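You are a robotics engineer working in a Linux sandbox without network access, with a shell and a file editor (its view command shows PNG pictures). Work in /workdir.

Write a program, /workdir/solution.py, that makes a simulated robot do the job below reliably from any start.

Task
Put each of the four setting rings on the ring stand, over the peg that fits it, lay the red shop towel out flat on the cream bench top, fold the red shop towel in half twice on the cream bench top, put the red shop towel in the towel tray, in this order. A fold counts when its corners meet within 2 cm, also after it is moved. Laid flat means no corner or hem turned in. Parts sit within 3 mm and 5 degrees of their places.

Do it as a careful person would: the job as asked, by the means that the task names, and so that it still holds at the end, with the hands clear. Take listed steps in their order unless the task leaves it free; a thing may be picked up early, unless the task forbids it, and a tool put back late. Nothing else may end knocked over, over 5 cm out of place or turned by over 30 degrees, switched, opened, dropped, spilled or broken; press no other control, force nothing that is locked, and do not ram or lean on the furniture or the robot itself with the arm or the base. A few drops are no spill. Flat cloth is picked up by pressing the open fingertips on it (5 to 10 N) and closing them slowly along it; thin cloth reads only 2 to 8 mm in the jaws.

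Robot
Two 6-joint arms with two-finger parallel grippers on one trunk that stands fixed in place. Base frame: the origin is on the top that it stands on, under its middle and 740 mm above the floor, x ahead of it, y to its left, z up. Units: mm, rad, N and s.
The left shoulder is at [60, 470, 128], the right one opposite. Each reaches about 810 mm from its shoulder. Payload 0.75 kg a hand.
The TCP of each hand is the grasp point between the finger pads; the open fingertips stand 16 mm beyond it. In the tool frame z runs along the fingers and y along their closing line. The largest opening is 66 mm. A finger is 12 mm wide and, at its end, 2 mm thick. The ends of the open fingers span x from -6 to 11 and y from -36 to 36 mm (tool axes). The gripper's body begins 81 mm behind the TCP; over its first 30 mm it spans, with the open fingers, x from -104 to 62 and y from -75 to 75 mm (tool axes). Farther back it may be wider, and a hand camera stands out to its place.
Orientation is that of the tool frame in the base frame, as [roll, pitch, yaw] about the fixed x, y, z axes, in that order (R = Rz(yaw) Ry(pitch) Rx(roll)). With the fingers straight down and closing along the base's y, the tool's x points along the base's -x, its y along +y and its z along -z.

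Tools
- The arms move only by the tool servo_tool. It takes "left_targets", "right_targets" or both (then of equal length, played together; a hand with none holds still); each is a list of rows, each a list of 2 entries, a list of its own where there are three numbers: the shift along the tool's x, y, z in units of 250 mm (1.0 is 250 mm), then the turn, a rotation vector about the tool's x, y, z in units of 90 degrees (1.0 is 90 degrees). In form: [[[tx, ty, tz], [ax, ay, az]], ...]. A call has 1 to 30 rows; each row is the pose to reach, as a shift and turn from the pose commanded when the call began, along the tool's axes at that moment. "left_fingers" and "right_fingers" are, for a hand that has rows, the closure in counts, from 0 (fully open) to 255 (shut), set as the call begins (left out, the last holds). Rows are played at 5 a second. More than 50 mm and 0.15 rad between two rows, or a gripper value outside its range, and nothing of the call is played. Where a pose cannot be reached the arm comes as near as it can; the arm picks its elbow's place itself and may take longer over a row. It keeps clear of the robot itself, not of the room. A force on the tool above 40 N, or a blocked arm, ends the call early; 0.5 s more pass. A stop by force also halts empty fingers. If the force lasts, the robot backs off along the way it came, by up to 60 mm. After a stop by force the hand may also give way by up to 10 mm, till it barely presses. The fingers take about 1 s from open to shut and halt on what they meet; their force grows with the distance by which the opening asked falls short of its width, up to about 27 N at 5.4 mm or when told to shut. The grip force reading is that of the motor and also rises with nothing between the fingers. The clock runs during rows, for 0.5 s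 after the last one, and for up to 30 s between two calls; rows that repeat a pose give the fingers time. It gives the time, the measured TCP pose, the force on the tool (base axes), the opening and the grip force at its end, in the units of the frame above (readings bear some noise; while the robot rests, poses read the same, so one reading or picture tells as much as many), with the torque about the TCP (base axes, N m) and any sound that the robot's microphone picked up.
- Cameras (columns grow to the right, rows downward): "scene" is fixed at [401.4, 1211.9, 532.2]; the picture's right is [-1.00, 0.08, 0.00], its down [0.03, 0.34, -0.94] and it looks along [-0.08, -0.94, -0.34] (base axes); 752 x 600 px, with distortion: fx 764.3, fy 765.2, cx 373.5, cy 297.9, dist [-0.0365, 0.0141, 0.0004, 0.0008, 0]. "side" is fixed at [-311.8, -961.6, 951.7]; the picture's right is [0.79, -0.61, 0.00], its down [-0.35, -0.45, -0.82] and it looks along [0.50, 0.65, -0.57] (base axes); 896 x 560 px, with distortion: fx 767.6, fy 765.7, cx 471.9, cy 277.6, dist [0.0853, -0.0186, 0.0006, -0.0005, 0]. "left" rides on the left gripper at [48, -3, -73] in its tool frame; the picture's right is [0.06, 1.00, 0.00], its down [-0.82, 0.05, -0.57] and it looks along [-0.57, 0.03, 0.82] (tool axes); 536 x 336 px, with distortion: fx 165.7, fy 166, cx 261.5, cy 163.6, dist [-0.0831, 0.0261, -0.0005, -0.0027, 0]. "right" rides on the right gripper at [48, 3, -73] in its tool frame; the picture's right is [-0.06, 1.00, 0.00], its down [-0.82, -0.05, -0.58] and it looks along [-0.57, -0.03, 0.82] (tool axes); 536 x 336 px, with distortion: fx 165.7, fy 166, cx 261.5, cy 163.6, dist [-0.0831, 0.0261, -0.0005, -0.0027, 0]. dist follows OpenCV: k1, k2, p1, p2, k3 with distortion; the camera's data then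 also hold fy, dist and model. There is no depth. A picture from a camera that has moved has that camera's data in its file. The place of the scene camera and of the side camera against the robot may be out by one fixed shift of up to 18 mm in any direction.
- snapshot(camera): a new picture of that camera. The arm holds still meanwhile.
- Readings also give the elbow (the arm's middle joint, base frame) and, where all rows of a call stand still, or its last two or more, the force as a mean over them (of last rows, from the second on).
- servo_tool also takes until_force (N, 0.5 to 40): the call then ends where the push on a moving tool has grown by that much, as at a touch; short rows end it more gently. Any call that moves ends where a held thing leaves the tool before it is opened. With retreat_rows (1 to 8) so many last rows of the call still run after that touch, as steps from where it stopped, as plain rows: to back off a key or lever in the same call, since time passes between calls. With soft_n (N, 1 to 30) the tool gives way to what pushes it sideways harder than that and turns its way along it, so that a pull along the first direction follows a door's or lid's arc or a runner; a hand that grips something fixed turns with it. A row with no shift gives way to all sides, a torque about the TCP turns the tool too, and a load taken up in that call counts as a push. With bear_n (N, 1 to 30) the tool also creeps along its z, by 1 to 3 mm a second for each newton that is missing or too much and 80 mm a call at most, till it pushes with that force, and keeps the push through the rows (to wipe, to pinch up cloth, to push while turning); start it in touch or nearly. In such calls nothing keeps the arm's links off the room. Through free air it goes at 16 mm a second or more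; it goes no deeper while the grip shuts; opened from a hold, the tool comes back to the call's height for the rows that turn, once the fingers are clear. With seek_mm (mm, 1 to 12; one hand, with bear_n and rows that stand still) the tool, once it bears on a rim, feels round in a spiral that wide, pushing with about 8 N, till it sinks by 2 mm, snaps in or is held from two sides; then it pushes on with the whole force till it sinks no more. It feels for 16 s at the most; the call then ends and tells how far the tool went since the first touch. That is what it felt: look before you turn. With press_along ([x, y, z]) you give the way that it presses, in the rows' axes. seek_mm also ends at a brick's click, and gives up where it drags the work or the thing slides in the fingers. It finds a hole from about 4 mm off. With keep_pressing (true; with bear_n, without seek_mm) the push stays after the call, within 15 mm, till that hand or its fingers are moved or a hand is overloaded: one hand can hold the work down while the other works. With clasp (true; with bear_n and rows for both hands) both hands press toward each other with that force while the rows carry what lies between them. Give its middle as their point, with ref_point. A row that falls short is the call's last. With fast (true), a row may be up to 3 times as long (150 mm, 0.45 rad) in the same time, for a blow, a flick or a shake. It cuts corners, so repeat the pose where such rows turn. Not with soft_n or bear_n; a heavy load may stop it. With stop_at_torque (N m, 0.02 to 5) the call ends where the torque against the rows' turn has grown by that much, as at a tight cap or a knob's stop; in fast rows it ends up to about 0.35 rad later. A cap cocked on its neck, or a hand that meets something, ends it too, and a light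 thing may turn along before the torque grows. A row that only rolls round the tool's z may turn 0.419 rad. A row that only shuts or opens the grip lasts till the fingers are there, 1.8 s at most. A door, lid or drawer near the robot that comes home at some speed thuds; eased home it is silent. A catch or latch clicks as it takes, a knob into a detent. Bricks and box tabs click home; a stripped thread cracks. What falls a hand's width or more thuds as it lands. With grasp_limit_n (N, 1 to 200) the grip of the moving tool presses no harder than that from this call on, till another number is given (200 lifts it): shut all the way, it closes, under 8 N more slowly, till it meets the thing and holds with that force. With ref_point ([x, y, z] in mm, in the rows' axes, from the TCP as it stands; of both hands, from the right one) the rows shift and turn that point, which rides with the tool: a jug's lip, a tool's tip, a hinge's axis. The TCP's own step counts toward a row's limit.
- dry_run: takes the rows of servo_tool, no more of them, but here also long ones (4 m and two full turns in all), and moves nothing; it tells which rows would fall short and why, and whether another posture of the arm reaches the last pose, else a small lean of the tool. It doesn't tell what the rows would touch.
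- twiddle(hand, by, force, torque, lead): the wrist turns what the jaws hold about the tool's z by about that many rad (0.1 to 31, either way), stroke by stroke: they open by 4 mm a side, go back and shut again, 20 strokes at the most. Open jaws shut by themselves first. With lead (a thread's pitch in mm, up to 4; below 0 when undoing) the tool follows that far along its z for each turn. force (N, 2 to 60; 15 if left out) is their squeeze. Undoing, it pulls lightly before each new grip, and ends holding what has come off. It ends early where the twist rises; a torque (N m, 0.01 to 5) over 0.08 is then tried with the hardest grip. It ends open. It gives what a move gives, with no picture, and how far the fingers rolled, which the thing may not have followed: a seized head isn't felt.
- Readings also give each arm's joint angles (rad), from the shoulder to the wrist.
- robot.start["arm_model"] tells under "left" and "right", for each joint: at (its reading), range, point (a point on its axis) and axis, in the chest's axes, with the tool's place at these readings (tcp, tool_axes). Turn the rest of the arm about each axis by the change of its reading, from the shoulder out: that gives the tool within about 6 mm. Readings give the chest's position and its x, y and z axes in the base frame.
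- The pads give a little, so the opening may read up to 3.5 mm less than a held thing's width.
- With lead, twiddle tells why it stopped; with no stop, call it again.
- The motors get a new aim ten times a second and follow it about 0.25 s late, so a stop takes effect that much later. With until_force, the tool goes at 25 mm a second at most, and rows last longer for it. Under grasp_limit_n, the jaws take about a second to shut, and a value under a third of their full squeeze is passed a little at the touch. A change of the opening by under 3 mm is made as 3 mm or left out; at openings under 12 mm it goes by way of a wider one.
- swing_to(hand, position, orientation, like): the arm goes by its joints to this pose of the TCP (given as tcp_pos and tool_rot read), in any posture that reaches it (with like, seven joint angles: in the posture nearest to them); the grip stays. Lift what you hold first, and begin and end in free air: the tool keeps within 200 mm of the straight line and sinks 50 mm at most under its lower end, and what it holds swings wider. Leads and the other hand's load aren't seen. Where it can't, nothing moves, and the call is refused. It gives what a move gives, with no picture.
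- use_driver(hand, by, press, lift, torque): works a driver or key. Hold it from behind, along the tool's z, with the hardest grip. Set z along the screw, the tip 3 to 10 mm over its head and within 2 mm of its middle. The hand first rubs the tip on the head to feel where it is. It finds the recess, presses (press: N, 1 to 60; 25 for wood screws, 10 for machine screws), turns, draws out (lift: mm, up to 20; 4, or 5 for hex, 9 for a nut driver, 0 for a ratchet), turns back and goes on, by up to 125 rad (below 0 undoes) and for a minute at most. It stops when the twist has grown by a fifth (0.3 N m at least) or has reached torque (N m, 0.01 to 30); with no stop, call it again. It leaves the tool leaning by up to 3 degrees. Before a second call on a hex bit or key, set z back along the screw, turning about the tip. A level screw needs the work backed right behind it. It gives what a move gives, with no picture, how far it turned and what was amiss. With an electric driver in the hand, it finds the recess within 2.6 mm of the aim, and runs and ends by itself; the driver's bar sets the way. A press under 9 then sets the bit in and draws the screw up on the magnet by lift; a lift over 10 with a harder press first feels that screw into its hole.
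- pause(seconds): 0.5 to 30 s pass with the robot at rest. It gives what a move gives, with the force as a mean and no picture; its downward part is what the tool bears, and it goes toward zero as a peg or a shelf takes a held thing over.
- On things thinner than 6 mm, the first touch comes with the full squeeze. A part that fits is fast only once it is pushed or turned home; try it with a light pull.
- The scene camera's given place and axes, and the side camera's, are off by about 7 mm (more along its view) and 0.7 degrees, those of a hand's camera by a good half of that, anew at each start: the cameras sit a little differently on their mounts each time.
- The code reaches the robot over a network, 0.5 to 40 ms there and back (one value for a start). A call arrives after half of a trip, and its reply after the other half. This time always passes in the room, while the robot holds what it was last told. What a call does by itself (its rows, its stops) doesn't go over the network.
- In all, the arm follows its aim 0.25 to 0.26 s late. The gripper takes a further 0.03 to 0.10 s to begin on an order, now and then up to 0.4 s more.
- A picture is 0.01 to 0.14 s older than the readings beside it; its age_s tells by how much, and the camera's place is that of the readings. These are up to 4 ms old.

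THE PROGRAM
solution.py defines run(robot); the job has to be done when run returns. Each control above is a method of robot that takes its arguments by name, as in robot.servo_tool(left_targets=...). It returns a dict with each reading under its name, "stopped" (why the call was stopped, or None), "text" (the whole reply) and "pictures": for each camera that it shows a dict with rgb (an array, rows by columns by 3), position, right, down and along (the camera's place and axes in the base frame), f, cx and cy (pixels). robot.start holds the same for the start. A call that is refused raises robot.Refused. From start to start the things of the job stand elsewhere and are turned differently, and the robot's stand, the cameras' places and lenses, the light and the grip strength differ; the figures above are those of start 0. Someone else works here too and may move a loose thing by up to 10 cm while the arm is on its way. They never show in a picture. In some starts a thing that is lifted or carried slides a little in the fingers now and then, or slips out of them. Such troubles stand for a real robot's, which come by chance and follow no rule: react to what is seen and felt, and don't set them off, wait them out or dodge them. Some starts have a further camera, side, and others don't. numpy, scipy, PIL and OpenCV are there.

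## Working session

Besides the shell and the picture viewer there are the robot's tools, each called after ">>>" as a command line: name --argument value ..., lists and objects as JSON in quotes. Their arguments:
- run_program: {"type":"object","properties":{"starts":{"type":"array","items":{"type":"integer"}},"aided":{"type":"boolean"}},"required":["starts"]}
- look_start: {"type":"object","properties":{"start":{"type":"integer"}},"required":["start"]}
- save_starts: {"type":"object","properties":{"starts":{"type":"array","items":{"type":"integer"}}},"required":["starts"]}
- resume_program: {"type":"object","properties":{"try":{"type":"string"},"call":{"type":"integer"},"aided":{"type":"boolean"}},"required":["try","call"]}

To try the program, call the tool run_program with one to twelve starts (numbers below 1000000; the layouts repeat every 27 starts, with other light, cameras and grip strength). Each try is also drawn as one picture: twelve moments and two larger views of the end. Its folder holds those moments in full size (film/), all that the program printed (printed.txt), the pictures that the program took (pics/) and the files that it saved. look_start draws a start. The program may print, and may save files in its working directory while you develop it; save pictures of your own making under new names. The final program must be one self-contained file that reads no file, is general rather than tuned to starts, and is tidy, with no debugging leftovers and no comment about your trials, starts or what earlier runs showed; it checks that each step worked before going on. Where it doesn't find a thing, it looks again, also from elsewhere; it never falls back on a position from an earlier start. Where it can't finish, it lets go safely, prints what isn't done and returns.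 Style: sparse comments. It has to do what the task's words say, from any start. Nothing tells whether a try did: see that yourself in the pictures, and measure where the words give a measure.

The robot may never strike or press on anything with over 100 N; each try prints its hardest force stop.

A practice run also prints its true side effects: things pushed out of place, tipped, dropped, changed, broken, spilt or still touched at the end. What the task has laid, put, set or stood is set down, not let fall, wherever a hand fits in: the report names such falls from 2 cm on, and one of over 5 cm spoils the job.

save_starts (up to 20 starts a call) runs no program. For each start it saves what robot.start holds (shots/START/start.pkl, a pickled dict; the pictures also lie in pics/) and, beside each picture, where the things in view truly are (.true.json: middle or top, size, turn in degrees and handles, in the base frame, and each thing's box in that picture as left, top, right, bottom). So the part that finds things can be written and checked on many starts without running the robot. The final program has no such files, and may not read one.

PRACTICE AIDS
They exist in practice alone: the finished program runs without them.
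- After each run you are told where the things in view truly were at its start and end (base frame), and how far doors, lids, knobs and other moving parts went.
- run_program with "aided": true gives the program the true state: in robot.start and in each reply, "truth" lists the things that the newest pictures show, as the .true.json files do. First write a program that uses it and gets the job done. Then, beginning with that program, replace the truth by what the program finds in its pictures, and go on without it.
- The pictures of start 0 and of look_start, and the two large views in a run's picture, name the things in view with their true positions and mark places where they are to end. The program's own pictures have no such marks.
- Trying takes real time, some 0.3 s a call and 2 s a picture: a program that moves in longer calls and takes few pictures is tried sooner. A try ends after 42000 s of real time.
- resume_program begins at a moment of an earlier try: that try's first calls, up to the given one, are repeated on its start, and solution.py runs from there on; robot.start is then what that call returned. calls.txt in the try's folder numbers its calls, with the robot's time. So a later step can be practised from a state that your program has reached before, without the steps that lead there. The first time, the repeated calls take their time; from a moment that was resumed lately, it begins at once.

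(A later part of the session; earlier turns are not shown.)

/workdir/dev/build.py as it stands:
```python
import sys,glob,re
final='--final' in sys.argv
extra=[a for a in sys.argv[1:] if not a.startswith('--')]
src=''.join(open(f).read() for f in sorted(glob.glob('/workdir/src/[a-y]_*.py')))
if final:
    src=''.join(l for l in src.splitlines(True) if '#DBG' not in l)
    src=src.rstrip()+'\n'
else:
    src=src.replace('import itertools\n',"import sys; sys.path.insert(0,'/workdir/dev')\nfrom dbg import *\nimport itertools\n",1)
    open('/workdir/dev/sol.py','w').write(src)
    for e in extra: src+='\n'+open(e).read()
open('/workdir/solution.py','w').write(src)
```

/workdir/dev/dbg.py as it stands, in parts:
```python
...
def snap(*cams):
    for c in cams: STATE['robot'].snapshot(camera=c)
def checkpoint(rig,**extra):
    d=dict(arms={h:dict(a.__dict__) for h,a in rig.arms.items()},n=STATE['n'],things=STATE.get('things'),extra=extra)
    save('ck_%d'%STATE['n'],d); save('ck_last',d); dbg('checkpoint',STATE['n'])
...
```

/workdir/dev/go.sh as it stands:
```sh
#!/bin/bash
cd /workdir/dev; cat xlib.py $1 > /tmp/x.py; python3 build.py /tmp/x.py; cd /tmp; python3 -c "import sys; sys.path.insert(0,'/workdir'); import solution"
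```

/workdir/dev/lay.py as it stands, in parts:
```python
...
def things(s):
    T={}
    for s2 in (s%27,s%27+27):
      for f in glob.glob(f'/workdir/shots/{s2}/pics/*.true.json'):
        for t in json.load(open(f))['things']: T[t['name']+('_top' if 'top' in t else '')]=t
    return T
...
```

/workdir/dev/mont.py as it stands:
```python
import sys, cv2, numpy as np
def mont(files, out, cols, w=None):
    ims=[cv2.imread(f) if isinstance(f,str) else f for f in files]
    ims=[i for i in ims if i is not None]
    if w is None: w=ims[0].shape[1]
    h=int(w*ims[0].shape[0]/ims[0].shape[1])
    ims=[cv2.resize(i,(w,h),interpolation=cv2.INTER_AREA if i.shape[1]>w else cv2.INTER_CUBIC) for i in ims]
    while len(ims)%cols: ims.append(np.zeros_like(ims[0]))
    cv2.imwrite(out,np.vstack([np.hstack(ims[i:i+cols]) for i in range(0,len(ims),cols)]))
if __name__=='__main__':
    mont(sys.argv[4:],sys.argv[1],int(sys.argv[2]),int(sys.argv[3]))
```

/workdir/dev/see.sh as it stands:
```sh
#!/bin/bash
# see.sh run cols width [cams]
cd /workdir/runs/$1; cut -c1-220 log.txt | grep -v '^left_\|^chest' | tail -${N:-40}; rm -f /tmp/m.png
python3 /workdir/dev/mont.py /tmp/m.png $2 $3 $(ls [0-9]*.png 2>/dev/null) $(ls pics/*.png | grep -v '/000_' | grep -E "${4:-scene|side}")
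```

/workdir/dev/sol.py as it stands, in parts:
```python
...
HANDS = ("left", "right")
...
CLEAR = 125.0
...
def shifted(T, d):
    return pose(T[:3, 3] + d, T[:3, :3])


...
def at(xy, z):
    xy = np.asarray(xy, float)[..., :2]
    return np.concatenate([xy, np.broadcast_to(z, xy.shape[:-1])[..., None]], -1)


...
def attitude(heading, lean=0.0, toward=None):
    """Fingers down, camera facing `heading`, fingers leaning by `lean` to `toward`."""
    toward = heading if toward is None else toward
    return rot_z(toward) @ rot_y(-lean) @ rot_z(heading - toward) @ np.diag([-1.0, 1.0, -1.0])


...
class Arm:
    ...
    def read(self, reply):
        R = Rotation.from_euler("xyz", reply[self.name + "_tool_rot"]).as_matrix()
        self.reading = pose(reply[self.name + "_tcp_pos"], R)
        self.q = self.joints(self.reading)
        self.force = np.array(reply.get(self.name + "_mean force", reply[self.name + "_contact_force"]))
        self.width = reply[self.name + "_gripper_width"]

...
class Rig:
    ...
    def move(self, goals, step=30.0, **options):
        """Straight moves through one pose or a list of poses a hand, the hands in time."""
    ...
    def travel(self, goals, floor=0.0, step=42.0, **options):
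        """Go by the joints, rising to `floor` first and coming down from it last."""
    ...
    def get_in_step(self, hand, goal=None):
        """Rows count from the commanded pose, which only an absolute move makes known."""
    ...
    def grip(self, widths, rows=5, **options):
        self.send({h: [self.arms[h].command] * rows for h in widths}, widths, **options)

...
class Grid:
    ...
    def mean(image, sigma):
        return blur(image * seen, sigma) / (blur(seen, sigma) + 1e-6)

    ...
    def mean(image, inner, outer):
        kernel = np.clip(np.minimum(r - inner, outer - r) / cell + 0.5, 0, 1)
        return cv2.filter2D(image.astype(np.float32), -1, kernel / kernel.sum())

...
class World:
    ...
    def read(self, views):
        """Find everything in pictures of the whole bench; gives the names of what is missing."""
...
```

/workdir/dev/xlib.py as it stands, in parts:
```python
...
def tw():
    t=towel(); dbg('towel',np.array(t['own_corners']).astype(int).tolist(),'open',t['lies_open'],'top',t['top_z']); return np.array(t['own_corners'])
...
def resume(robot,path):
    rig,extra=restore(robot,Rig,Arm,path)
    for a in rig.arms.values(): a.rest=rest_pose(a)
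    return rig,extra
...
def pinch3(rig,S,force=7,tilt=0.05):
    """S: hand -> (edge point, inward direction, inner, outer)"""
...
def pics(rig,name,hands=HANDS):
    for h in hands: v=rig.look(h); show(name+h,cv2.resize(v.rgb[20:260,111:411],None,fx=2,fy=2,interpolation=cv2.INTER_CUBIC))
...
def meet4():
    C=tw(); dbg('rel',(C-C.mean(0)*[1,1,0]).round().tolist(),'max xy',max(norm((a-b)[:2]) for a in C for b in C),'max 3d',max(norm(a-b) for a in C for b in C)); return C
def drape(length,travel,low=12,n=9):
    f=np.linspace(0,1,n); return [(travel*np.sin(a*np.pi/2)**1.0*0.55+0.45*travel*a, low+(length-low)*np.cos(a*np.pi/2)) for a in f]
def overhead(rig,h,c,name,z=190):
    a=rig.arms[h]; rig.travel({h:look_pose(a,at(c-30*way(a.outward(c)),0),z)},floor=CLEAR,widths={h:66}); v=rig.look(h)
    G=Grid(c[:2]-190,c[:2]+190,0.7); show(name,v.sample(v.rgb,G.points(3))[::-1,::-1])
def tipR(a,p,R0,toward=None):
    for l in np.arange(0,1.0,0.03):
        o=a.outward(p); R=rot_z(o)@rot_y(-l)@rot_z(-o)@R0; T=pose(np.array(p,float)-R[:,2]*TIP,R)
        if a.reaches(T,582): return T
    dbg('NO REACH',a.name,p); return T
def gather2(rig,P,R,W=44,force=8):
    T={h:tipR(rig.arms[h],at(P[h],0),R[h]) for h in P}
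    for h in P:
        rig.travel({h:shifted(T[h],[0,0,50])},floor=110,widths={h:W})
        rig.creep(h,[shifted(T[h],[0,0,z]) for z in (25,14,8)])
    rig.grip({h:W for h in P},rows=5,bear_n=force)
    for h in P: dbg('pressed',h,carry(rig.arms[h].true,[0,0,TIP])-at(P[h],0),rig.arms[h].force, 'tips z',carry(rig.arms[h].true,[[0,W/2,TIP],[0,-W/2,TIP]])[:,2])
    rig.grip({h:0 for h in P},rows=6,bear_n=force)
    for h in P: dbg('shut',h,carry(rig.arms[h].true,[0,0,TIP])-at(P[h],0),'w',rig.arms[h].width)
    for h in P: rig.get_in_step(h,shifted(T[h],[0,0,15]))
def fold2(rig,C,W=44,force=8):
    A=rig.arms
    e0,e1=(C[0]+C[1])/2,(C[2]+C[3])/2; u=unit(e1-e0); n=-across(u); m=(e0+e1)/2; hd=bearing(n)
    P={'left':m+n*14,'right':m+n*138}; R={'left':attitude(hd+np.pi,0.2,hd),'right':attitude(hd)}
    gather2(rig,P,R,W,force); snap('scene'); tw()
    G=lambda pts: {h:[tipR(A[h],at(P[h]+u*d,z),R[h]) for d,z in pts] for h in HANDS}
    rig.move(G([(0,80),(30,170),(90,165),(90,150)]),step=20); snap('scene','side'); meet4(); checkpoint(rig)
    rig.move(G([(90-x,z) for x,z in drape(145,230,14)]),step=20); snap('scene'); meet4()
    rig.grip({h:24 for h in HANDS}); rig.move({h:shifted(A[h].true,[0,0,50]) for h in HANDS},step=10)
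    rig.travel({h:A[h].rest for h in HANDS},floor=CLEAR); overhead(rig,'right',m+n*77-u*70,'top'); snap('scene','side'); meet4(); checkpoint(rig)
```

View /tmp/m.png

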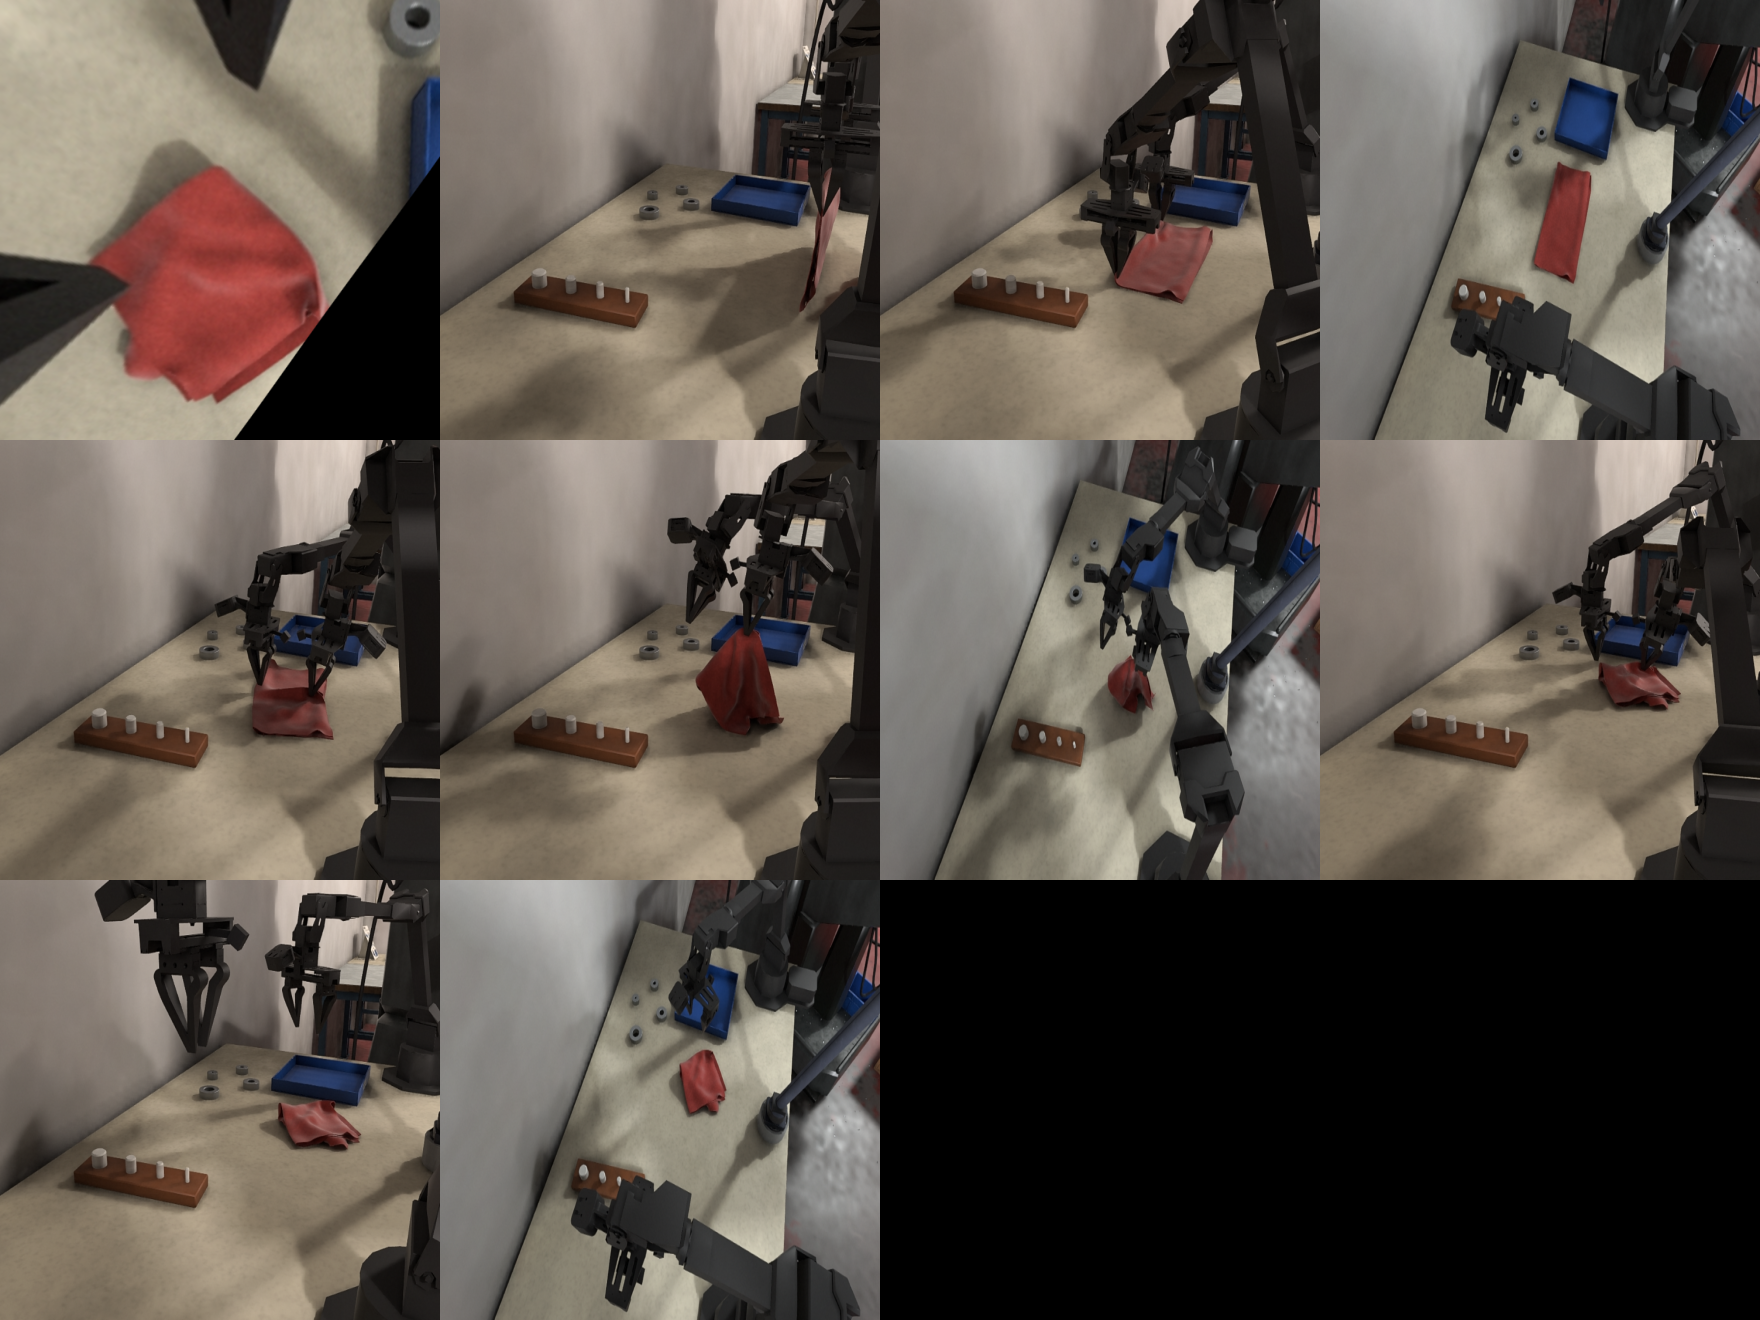

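```bash
cd /workdir && python3 - <<'E'
s=open('dev/xlib.py').read()
s=s.replace("P={'left':m+n*14,'right':m+n*138}; R={'left':attitude(hd+np.pi,0.2,hd),'right':attitude(hd)}","P={'right':m+n*13,'left':m+n*134}; R={'right':attitude(hd+np.pi,0.22,hd),'left':attitude(hd)}")
s=s.replace("rig.grip({h:W for h in P},rows=5,bear_n=force)","rig.grip({h:W for h in P},rows=8,bear_n=force)").replace("def fold2(rig,C,W=44,force=8)","def fold2(rig,C,W=50,force=10)")
s=s.replace("rig.travel({h:A[h].rest for h in HANDS},floor=CLEAR); overhead","rig.travel({h:A[h].rest for h in HANDS},floor=CLEAR); checkpoint(rig); overhead")
open('dev/xlib.py','w').write(s)
E
cat > dev/x_f4.py <<'E'
def run(robot):
    rig,_=resume(robot,'031_start10/ck_201'); A=rig.arms; off=np.array([-1.5,1])
    C=tw()[:,:2]+off
    fold2(rig,C)
E
dev/go.sh x_f4.py
```

```text
(no output)
```

>>> resume_program --try "031_start10" --call 201 --aided true

```text
start 10: the program ran to its end; ended at 379 s after 27 calls; force stops 0; side effects: none; picture: runs/032_start10/film.png
truly, at the start (base frame, mm): ring stand middle [523.0, 306.0, 21.0], turned 7.0 degrees; tiny setting ring middle [628.0, -235.0, 8.0], turned -108.0 degrees; small setting ring middle [564.0, -315.0, 8.0], turned 28.0 degrees; middle setting ring middle [498.0, -215.0, 8.0], turned 88.0 degrees; large setting ring middle [581.0, -113.0, 8.0], turned 62.0 degrees; red shop towel middle [303.0, 429.0, 20.0], its own corners [[286.0, 424.0, 1.0], [237.0, 378.0, 16.0], [253.0, 390.0, 19.0], [338.0, 532.0, 1.0]], 22% lying open; cream bench top top [335.0, 30.0, 0.0], turned -90.0 degrees; towel tray top [320.0, -320.0, 4.0], turned -90.0 degrees; towel tray middle [320.0, -320.0, 15.0], turned -90.0 degrees
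truly, at the end (base frame, mm): ring stand middle [523.0, 306.0, 21.0], turned 7.0 degrees; tiny setting ring middle [628.0, -235.0, 8.0], turned -108.0 degrees; small setting ring middle [564.0, -315.0, 8.0], turned 28.0 degrees; middle setting ring middle [498.0, -215.0, 8.0], turned 88.0 degrees; large setting ring middle [581.0, -113.0, 8.0], turned 62.0 degrees; red shop towel middle [327.0, -58.0, 4.0], its own corners [[254.0, 5.0, 1.0], [255.0, 16.0, 1.0], [249.0, 21.0, 5.0], [254.0, 19.0, 7.0]], 26% lying open; cream bench top top [335.0, 30.0, 0.0], turned -90.0 degrees; towel tray top [319.0, -331.0, 4.0], turned -92.0 degrees; towel tray middle [319.0, -331.0, 15.0], turned -92.0 degrees
```

```bash
cd /workdir; N=70 dev/see.sh 032_start10 4 440 | grep -v creep
```

```text
[201 328s] towel [[261, -142, 8], [256, -133, 13], [253, 179, 1], [252, 174, 3]] open 0.50 top 18.00
[211 351s] pressed right [3.27 5.08 2.58] [-0.57  0.54  9.01] tips z [2.12 3.04]
[211 351s] pressed left [ 1.96 -2.99  2.79] [ 2.99 -3.99  6.65] tips z [2.17 3.42]
[212 354s] shut right [6.99 5.09 2.48] w 4.00
[212 354s] shut left [ 3.97 -7.7   2.15] w 4.00
[215 356s] towel [[260, -122, 7], [255, -112, 13], [249, 161, 1], [248, 152, 3]] open 0.44 top 30.00
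[218 359s] towel [[261, 99, 2], [259, 99, 5], [250, 115, 1], [252, 127, 12]] open 0.07 top 163.00
[218 359s] rel [[6.0, -11.0, 2.0], [4.0, -11.0, 5.0], [-6.0, 5.0, 1.0], [-4.0, 17.0, 12.0]] max xy 29.41 max 3d 31.06
[218 359s] checkpoint 218
[220 363s] towel [[254, 6, 1], [255, 16, 1], [249, 21, 4], [254, 18, 7]] open 0.24 top 31.00
[220 363s] rel [[1.0, -9.0, 1.0], [2.0, 1.0, 1.0], [-4.0, 6.0, 4.0], [1.0, 3.0, 7.0]] max xy 15.81 max 3d 16.09
[224 376s] checkpoint 224
[228 379s] towel [[254, 5, 1], [255, 16, 1], [249, 21, 5], [254, 19, 7]] open 0.26 top 18.00
[228 379s] rel [[1.0, -10.0, 1.0], [2.0, 1.0, 1.0], [-4.0, 6.0, 5.0], [1.0, 4.0, 7.0]] max xy 16.76 max 3d 17.23
[228 379s] checkpoint 228
```

View /tmp/m.png

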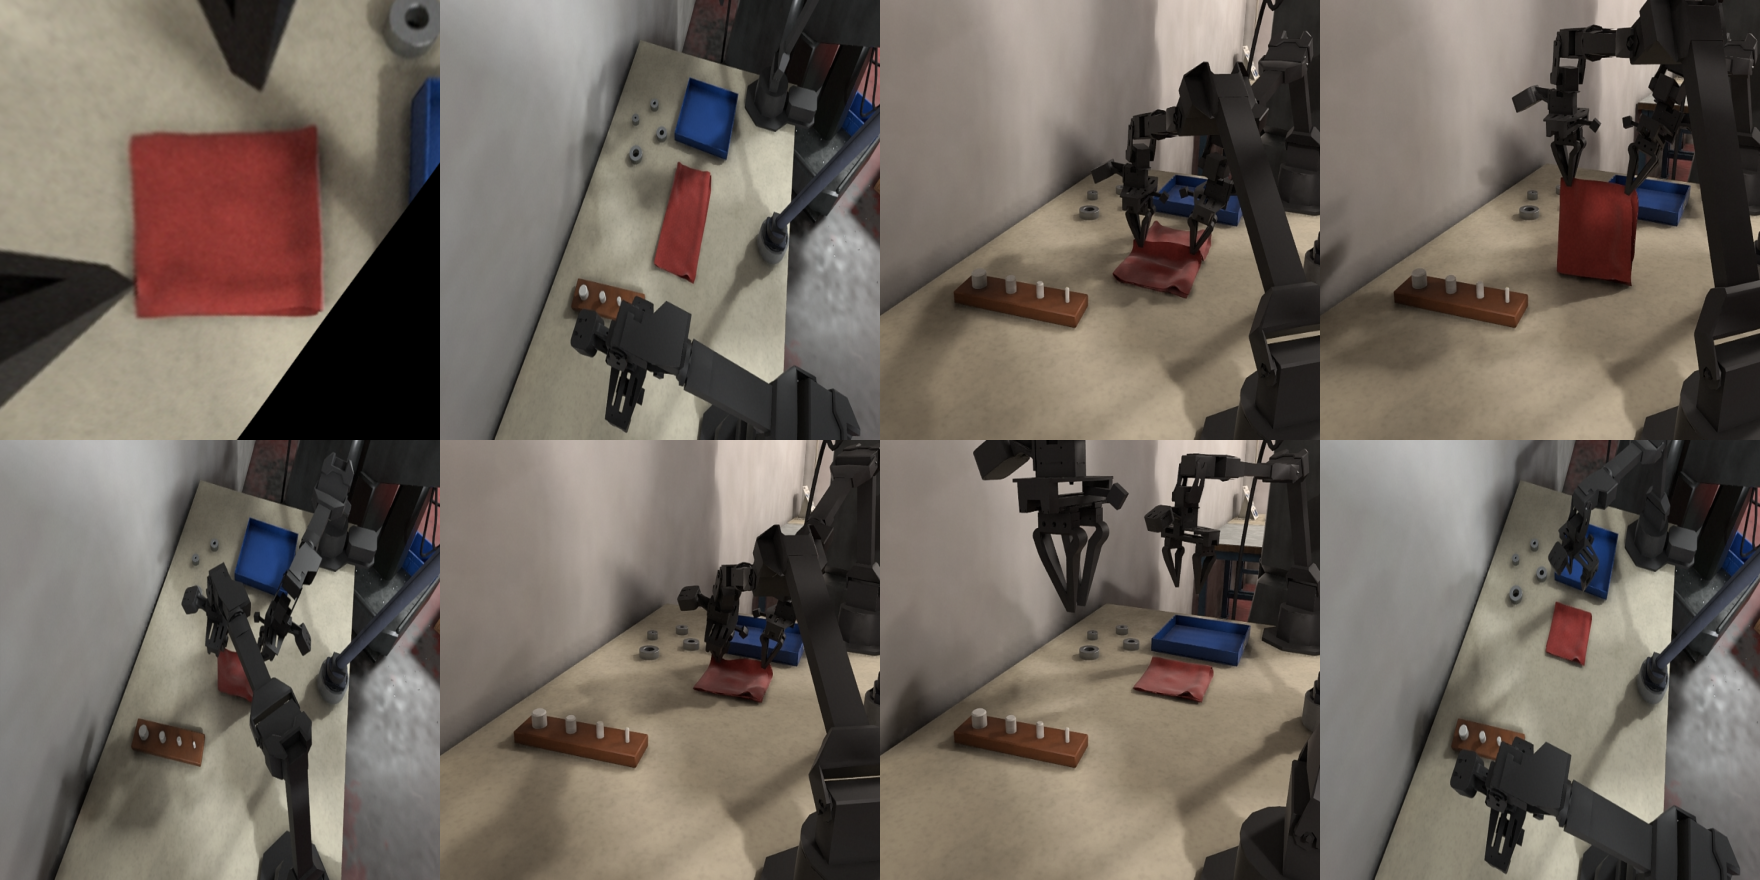

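```bash
cd /workdir && cat > dev/x_f6.py <<'E'
def run(robot):
    rig,_=resume(robot,'032_start10/ck_228'); A=rig.arms; off=np.array([-1.5,1]); h='right'; a=A[h]
    C=tw()[:,:2]+off; u=np.array([0,1.0]); e=C.mean(0)+[77,-155]
    M,H=pinch3(rig,{h:(e,u,28,14)},force=7,tilt=0.12); pics(rig,'a',[h]); meet4()
    R=attitude(H[h]); rig.get_in_step(h,tipR(a,at(M[h],16),R))
    G=lambda pts: {h:[tipR(a,[x,y,z],R) for x,y,z in pts]}
    x,y=M[h]
    rig.move(G([(x,y+20,70),(x,y+70,130),(x,y+90,190)]),step=18); snap('scene'); meet4()
    rig.move(G([(320,-228,190),(320,-228,150)]),step=18); snap('scene'); meet4()
    rig.move(G([(320,-228-d,z+4) for d,z in drape(143,172,16)]),step=16); snap('side'); meet4()
    rig.grip({h:24}); rig.move({h:shifted(a.true,[0,0,60])},step=10)
    overhead(rig,'right',np.array([320,-330.]),'top'); snap('scene','side'); meet4()
E
dev/go.sh x_f6.py
```

```text
(no output)
```

>>> resume_program --try "032_start10" --call 228 --aided true

```text
start 10: the program ran to its end; ended at 409 s after 19 calls; force stops 0; side effects: none; picture: runs/033_start10/film.png
truly, at the start (base frame, mm): ring stand middle [523.0, 306.0, 21.0], turned 7.0 degrees; tiny setting ring middle [628.0, -235.0, 8.0], turned -108.0 degrees; small setting ring middle [564.0, -315.0, 8.0], turned 28.0 degrees; middle setting ring middle [498.0, -215.0, 8.0], turned 88.0 degrees; large setting ring middle [581.0, -113.0, 8.0], turned 62.0 degrees; red shop towel middle [303.0, 429.0, 20.0], its own corners [[286.0, 424.0, 1.0], [237.0, 378.0, 16.0], [253.0, 390.0, 19.0], [338.0, 532.0, 1.0]], 22% lying open; cream bench top top [335.0, 30.0, 0.0], turned -90.0 degrees; towel tray top [320.0, -320.0, 4.0], turned -90.0 degrees; towel tray middle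 [320.0, -320.0, 15.0], turned -90.0 degrees
truly, at the end (base frame, mm): ring stand middle [523.0, 306.0, 21.0], turned 7.0 degrees; tiny setting ring middle [628.0, -235.0, 8.0], turned -108.0 degrees; small setting ring middle [564.0, -315.0, 8.0], turned 28.0 degrees; middle setting ring middle [498.0, -215.0, 8.0], turned 88.0 degrees; large setting ring middle [581.0, -113.0, 8.0], turned 62.0 degrees; red shop towel middle [320.0, -336.0, 8.0], its own corners [[243.0, -266.0, 5.0], [250.0, -261.0, 5.0], [245.0, -257.0, 11.0], [257.0, -255.0, 12.0]], 26% lying open; cream bench top top [335.0, 30.0, 0.0], turned -90.0 degrees; towel tray top [319.0, -331.0, 4.0], turned -92.0 degrees; towel tray middle [319.0, -331.0, 15.0], turned -92.0 degrees
```

```bash
cd /workdir; N=70 dev/see.sh 033_start10 4 440 | grep -v creep
```

```text
[228 379s] towel [[254, 5, 1], [255, 16, 1], [249, 21, 5], [254, 19, 7]] open 0.26 top 18.00
[232 387s] pressed right [0.13 0.13 2.13] [-0.74 -2.46 11.28] tips z [ 4.6  -0.35] y.n 0.99
[233 390s] shut right [0.97 1.93 2.05] w 4.30
[234 390s] towel [[254, -6, 1], [255, 4, 1], [249, 10, 5], [255, 6, 7]] open 0.26 top 26.00
[234 390s] rel [[1.0, -10.0, 1.0], [2.0, 0.0, 1.0], [-4.0, 6.0, 5.0], [2.0, 2.0, 7.0]] max xy 16.76 max 3d 17.23
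[237 395s] towel [[258, -80, 48], [270, -81, 48], [259, -65, 42], [274, -53, 41]] open 0.08 top 202.00
[237 395s] rel [[-7.0, -10.0, 48.0], [5.0, -11.0, 48.0], [-6.0, 5.0, 42.0], [9.0, 17.0, 41.0]] max xy 31.38 max 3d 32.16
[239 398s] towel [[251, -240, 7], [260, -246, 9], [254, -226, 5], [270, -229, 5]] open 0.09 top 165.00
[239 398s] rel [[-8.0, -5.0, 7.0], [1.0, -11.0, 9.0], [-5.0, 9.0, 5.0], [11.0, 6.0, 5.0]] max xy 21.95 max 3d 22.05
[241 402s] towel [[243, -267, 5], [250, -261, 5], [245, -258, 12], [258, -256, 12]] open 0.25 top 38.00
[241 402s] rel [[-6.0, -6.0, 5.0], [1.0, -0.0, 5.0], [-4.0, 2.0, 12.0], [9.0, 4.0, 12.0]] max xy 18.60 max 3d 19.87
[247 408s] towel [[243, -266, 5], [250, -261, 5], [245, -257, 11], [257, -255, 12]] open 0.26 top 22.00
[247 408s] rel [[-6.0, -6.0, 5.0], [1.0, -1.0, 5.0], [-4.0, 3.0, 11.0], [8.0, 5.0, 12.0]] max xy 17.80 max 3d 19.13
```

View /tmp/m.png

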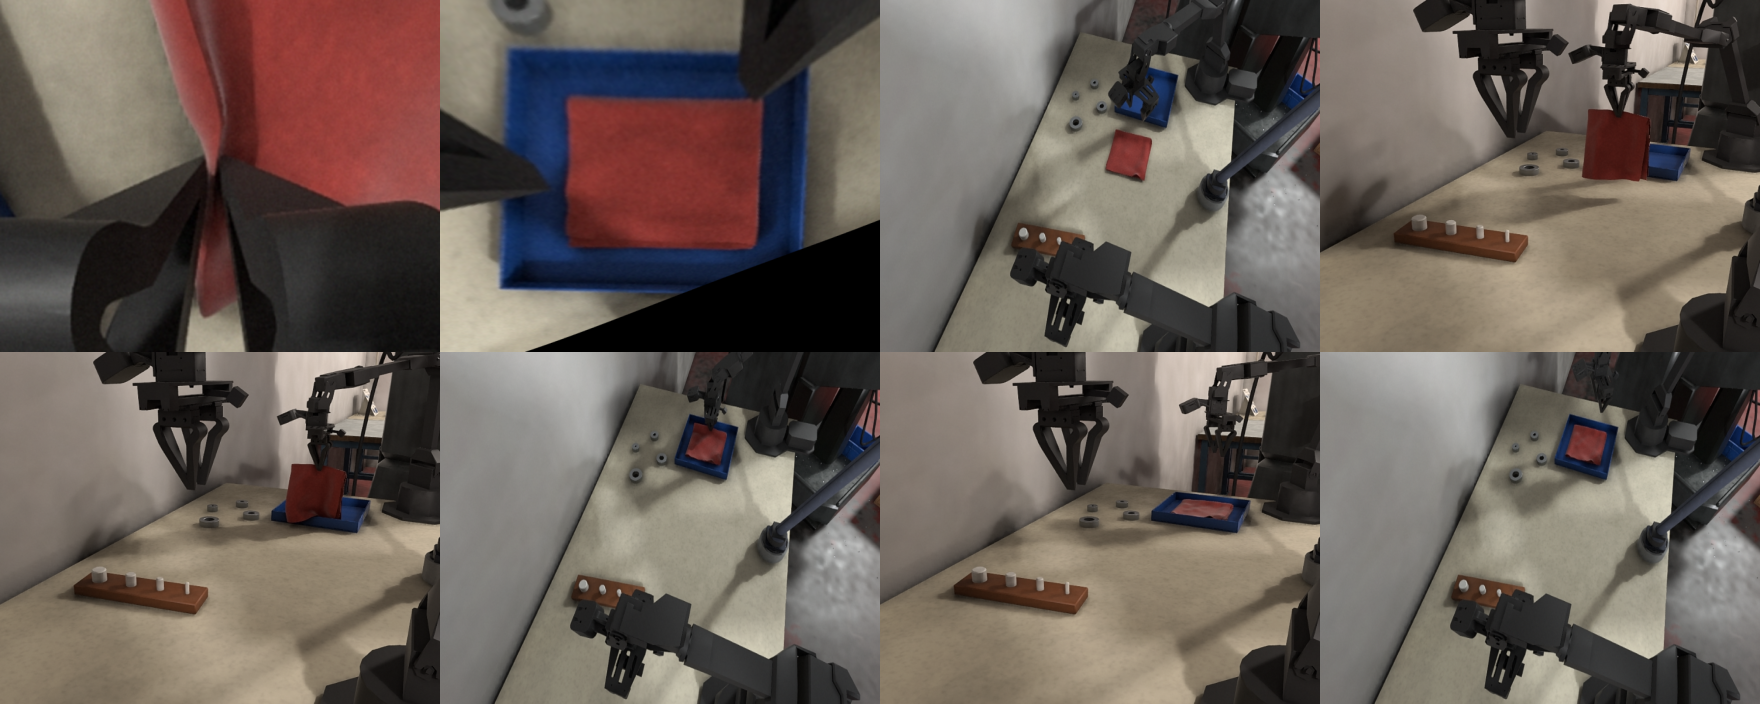

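```bash
cd /workdir/dev && python3 lay.py && python3 - <<'E'
from lay import *
for s in range(27):
    T=things(s); print(s,T['ring stand']['centre'][:2],T['ring stand']['yaw'],'tray',T['towel tray']['centre'][:2],T['towel tray']['yaw'],'heap',T['red shop towel']['centre'][:2],T['red shop towel']['top_z'])
E
```

```text
0 [487.0, 239.0] 158.0 tray [320.0, -320.0] -90.0 heap [337.0, 360.0] 79.0
1 [521.0, 296.0] 118.0 tray [320.0, -320.0] -90.0 heap [338.0, 380.0] 76.0
2 [343.0, 215.0] 80.0 tray [270.0, -270.0] -90.0 heap [325.0, 430.0] 59.0
3 [570.0, 260.0] 19.0 tray [320.0, -320.0] -90.0 heap [306.0, 360.0] 59.0
4 [560.0, 264.0] -152.0 tray [320.0, -320.0] -90.0 heap [349.0, 376.0] 66.0
5 [425.0, 207.0] -159.0 tray [320.0, -320.0] -90.0 heap [343.0, 358.0] 58.0
6 [407.0, 264.0] 170.0 tray [270.0, -270.0] -90.0 heap [273.0, 484.0] 55.0
7 [527.0, 318.0] 86.0 tray [320.0, -320.0] -90.0 heap [273.0, 329.0] 68.0
8 [382.0, 253.0] -151.0 tray [270.0, -270.0] -90.0 heap [272.0, 496.0] 75.0
9 [608.0, 155.0] 114.0 tray [320.0, -420.0] -90.0 heap [306.0, 323.0] 54.0
10 [523.0, 306.0] 7.0 tray [320.0, -320.0] -90.0 heap [303.0, 429.0] 80.0
11 [435.0, 294.0] 91.0 tray [270.0, -270.0] -90.0 heap [303.0, 444.0] 55.0
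12 [356.0, 209.0] 67.0 tray [270.0, -270.0] -90.0 heap [308.0, 477.0] 56.0
13 [579.0, 304.0] -146.0 tray [320.0, -320.0] -90.0 heap [265.0, 337.0] 52.0
14 [573.0, 317.0] -172.0 tray [320.0, -320.0] -90.0 heap [324.0, 411.0] 62.0
15 [294.0, 37.0] 118.0 tray [320.0, -320.0] -90.0 heap [280.0, 382.0] 62.0
16 [538.0, 333.0] 70.0 tray [320.0, -320.0] -90.0 heap [343.0, 358.0] 58.0
17 [483.0, 320.0] 65.0 tray [270.0, -270.0] -90.0 heap [286.0, 497.0] 58.0
18 [573.0, 352.0] 25.0 tray [320.0, -320.0] -90.0 heap [279.0, 414.0] 60.0
19 [371.0, 213.0] 6.0 tray [320.0, -320.0] -90.0 heap [353.0, 409.0] 63.0
20 [503.0, 234.0] -163.0 tray [320.0, -320.0] -90.0 heap [304.0, 338.0] 79.0
21 [521.0, 284.0] -60.0 tray [320.0, -320.0] -90.0 heap [285.0, 348.0] 57.0
22 [526.0, 300.0] -2.0 tray [320.0, -320.0] -90.0 heap [278.0, 352.0] 82.0
23 [454.0, 226.0] -171.0 tray [270.0, -270.0] -90.0 heap [265.0, 500.0] 59.0
24 [471.0, 246.0] 10.0 tray [320.0, -320.0] -90.0 heap [343.0, 358.0] 58.0
25 [499.0, 320.0] -83.0 tray [270.0, -270.0] -90.0 heap [284.0, 367.0] 59.0
26 [570.0, 399.0] 36.0 tray [320.0, -320.0] -90.0 heap [319.0, 295.0] 61.0
```

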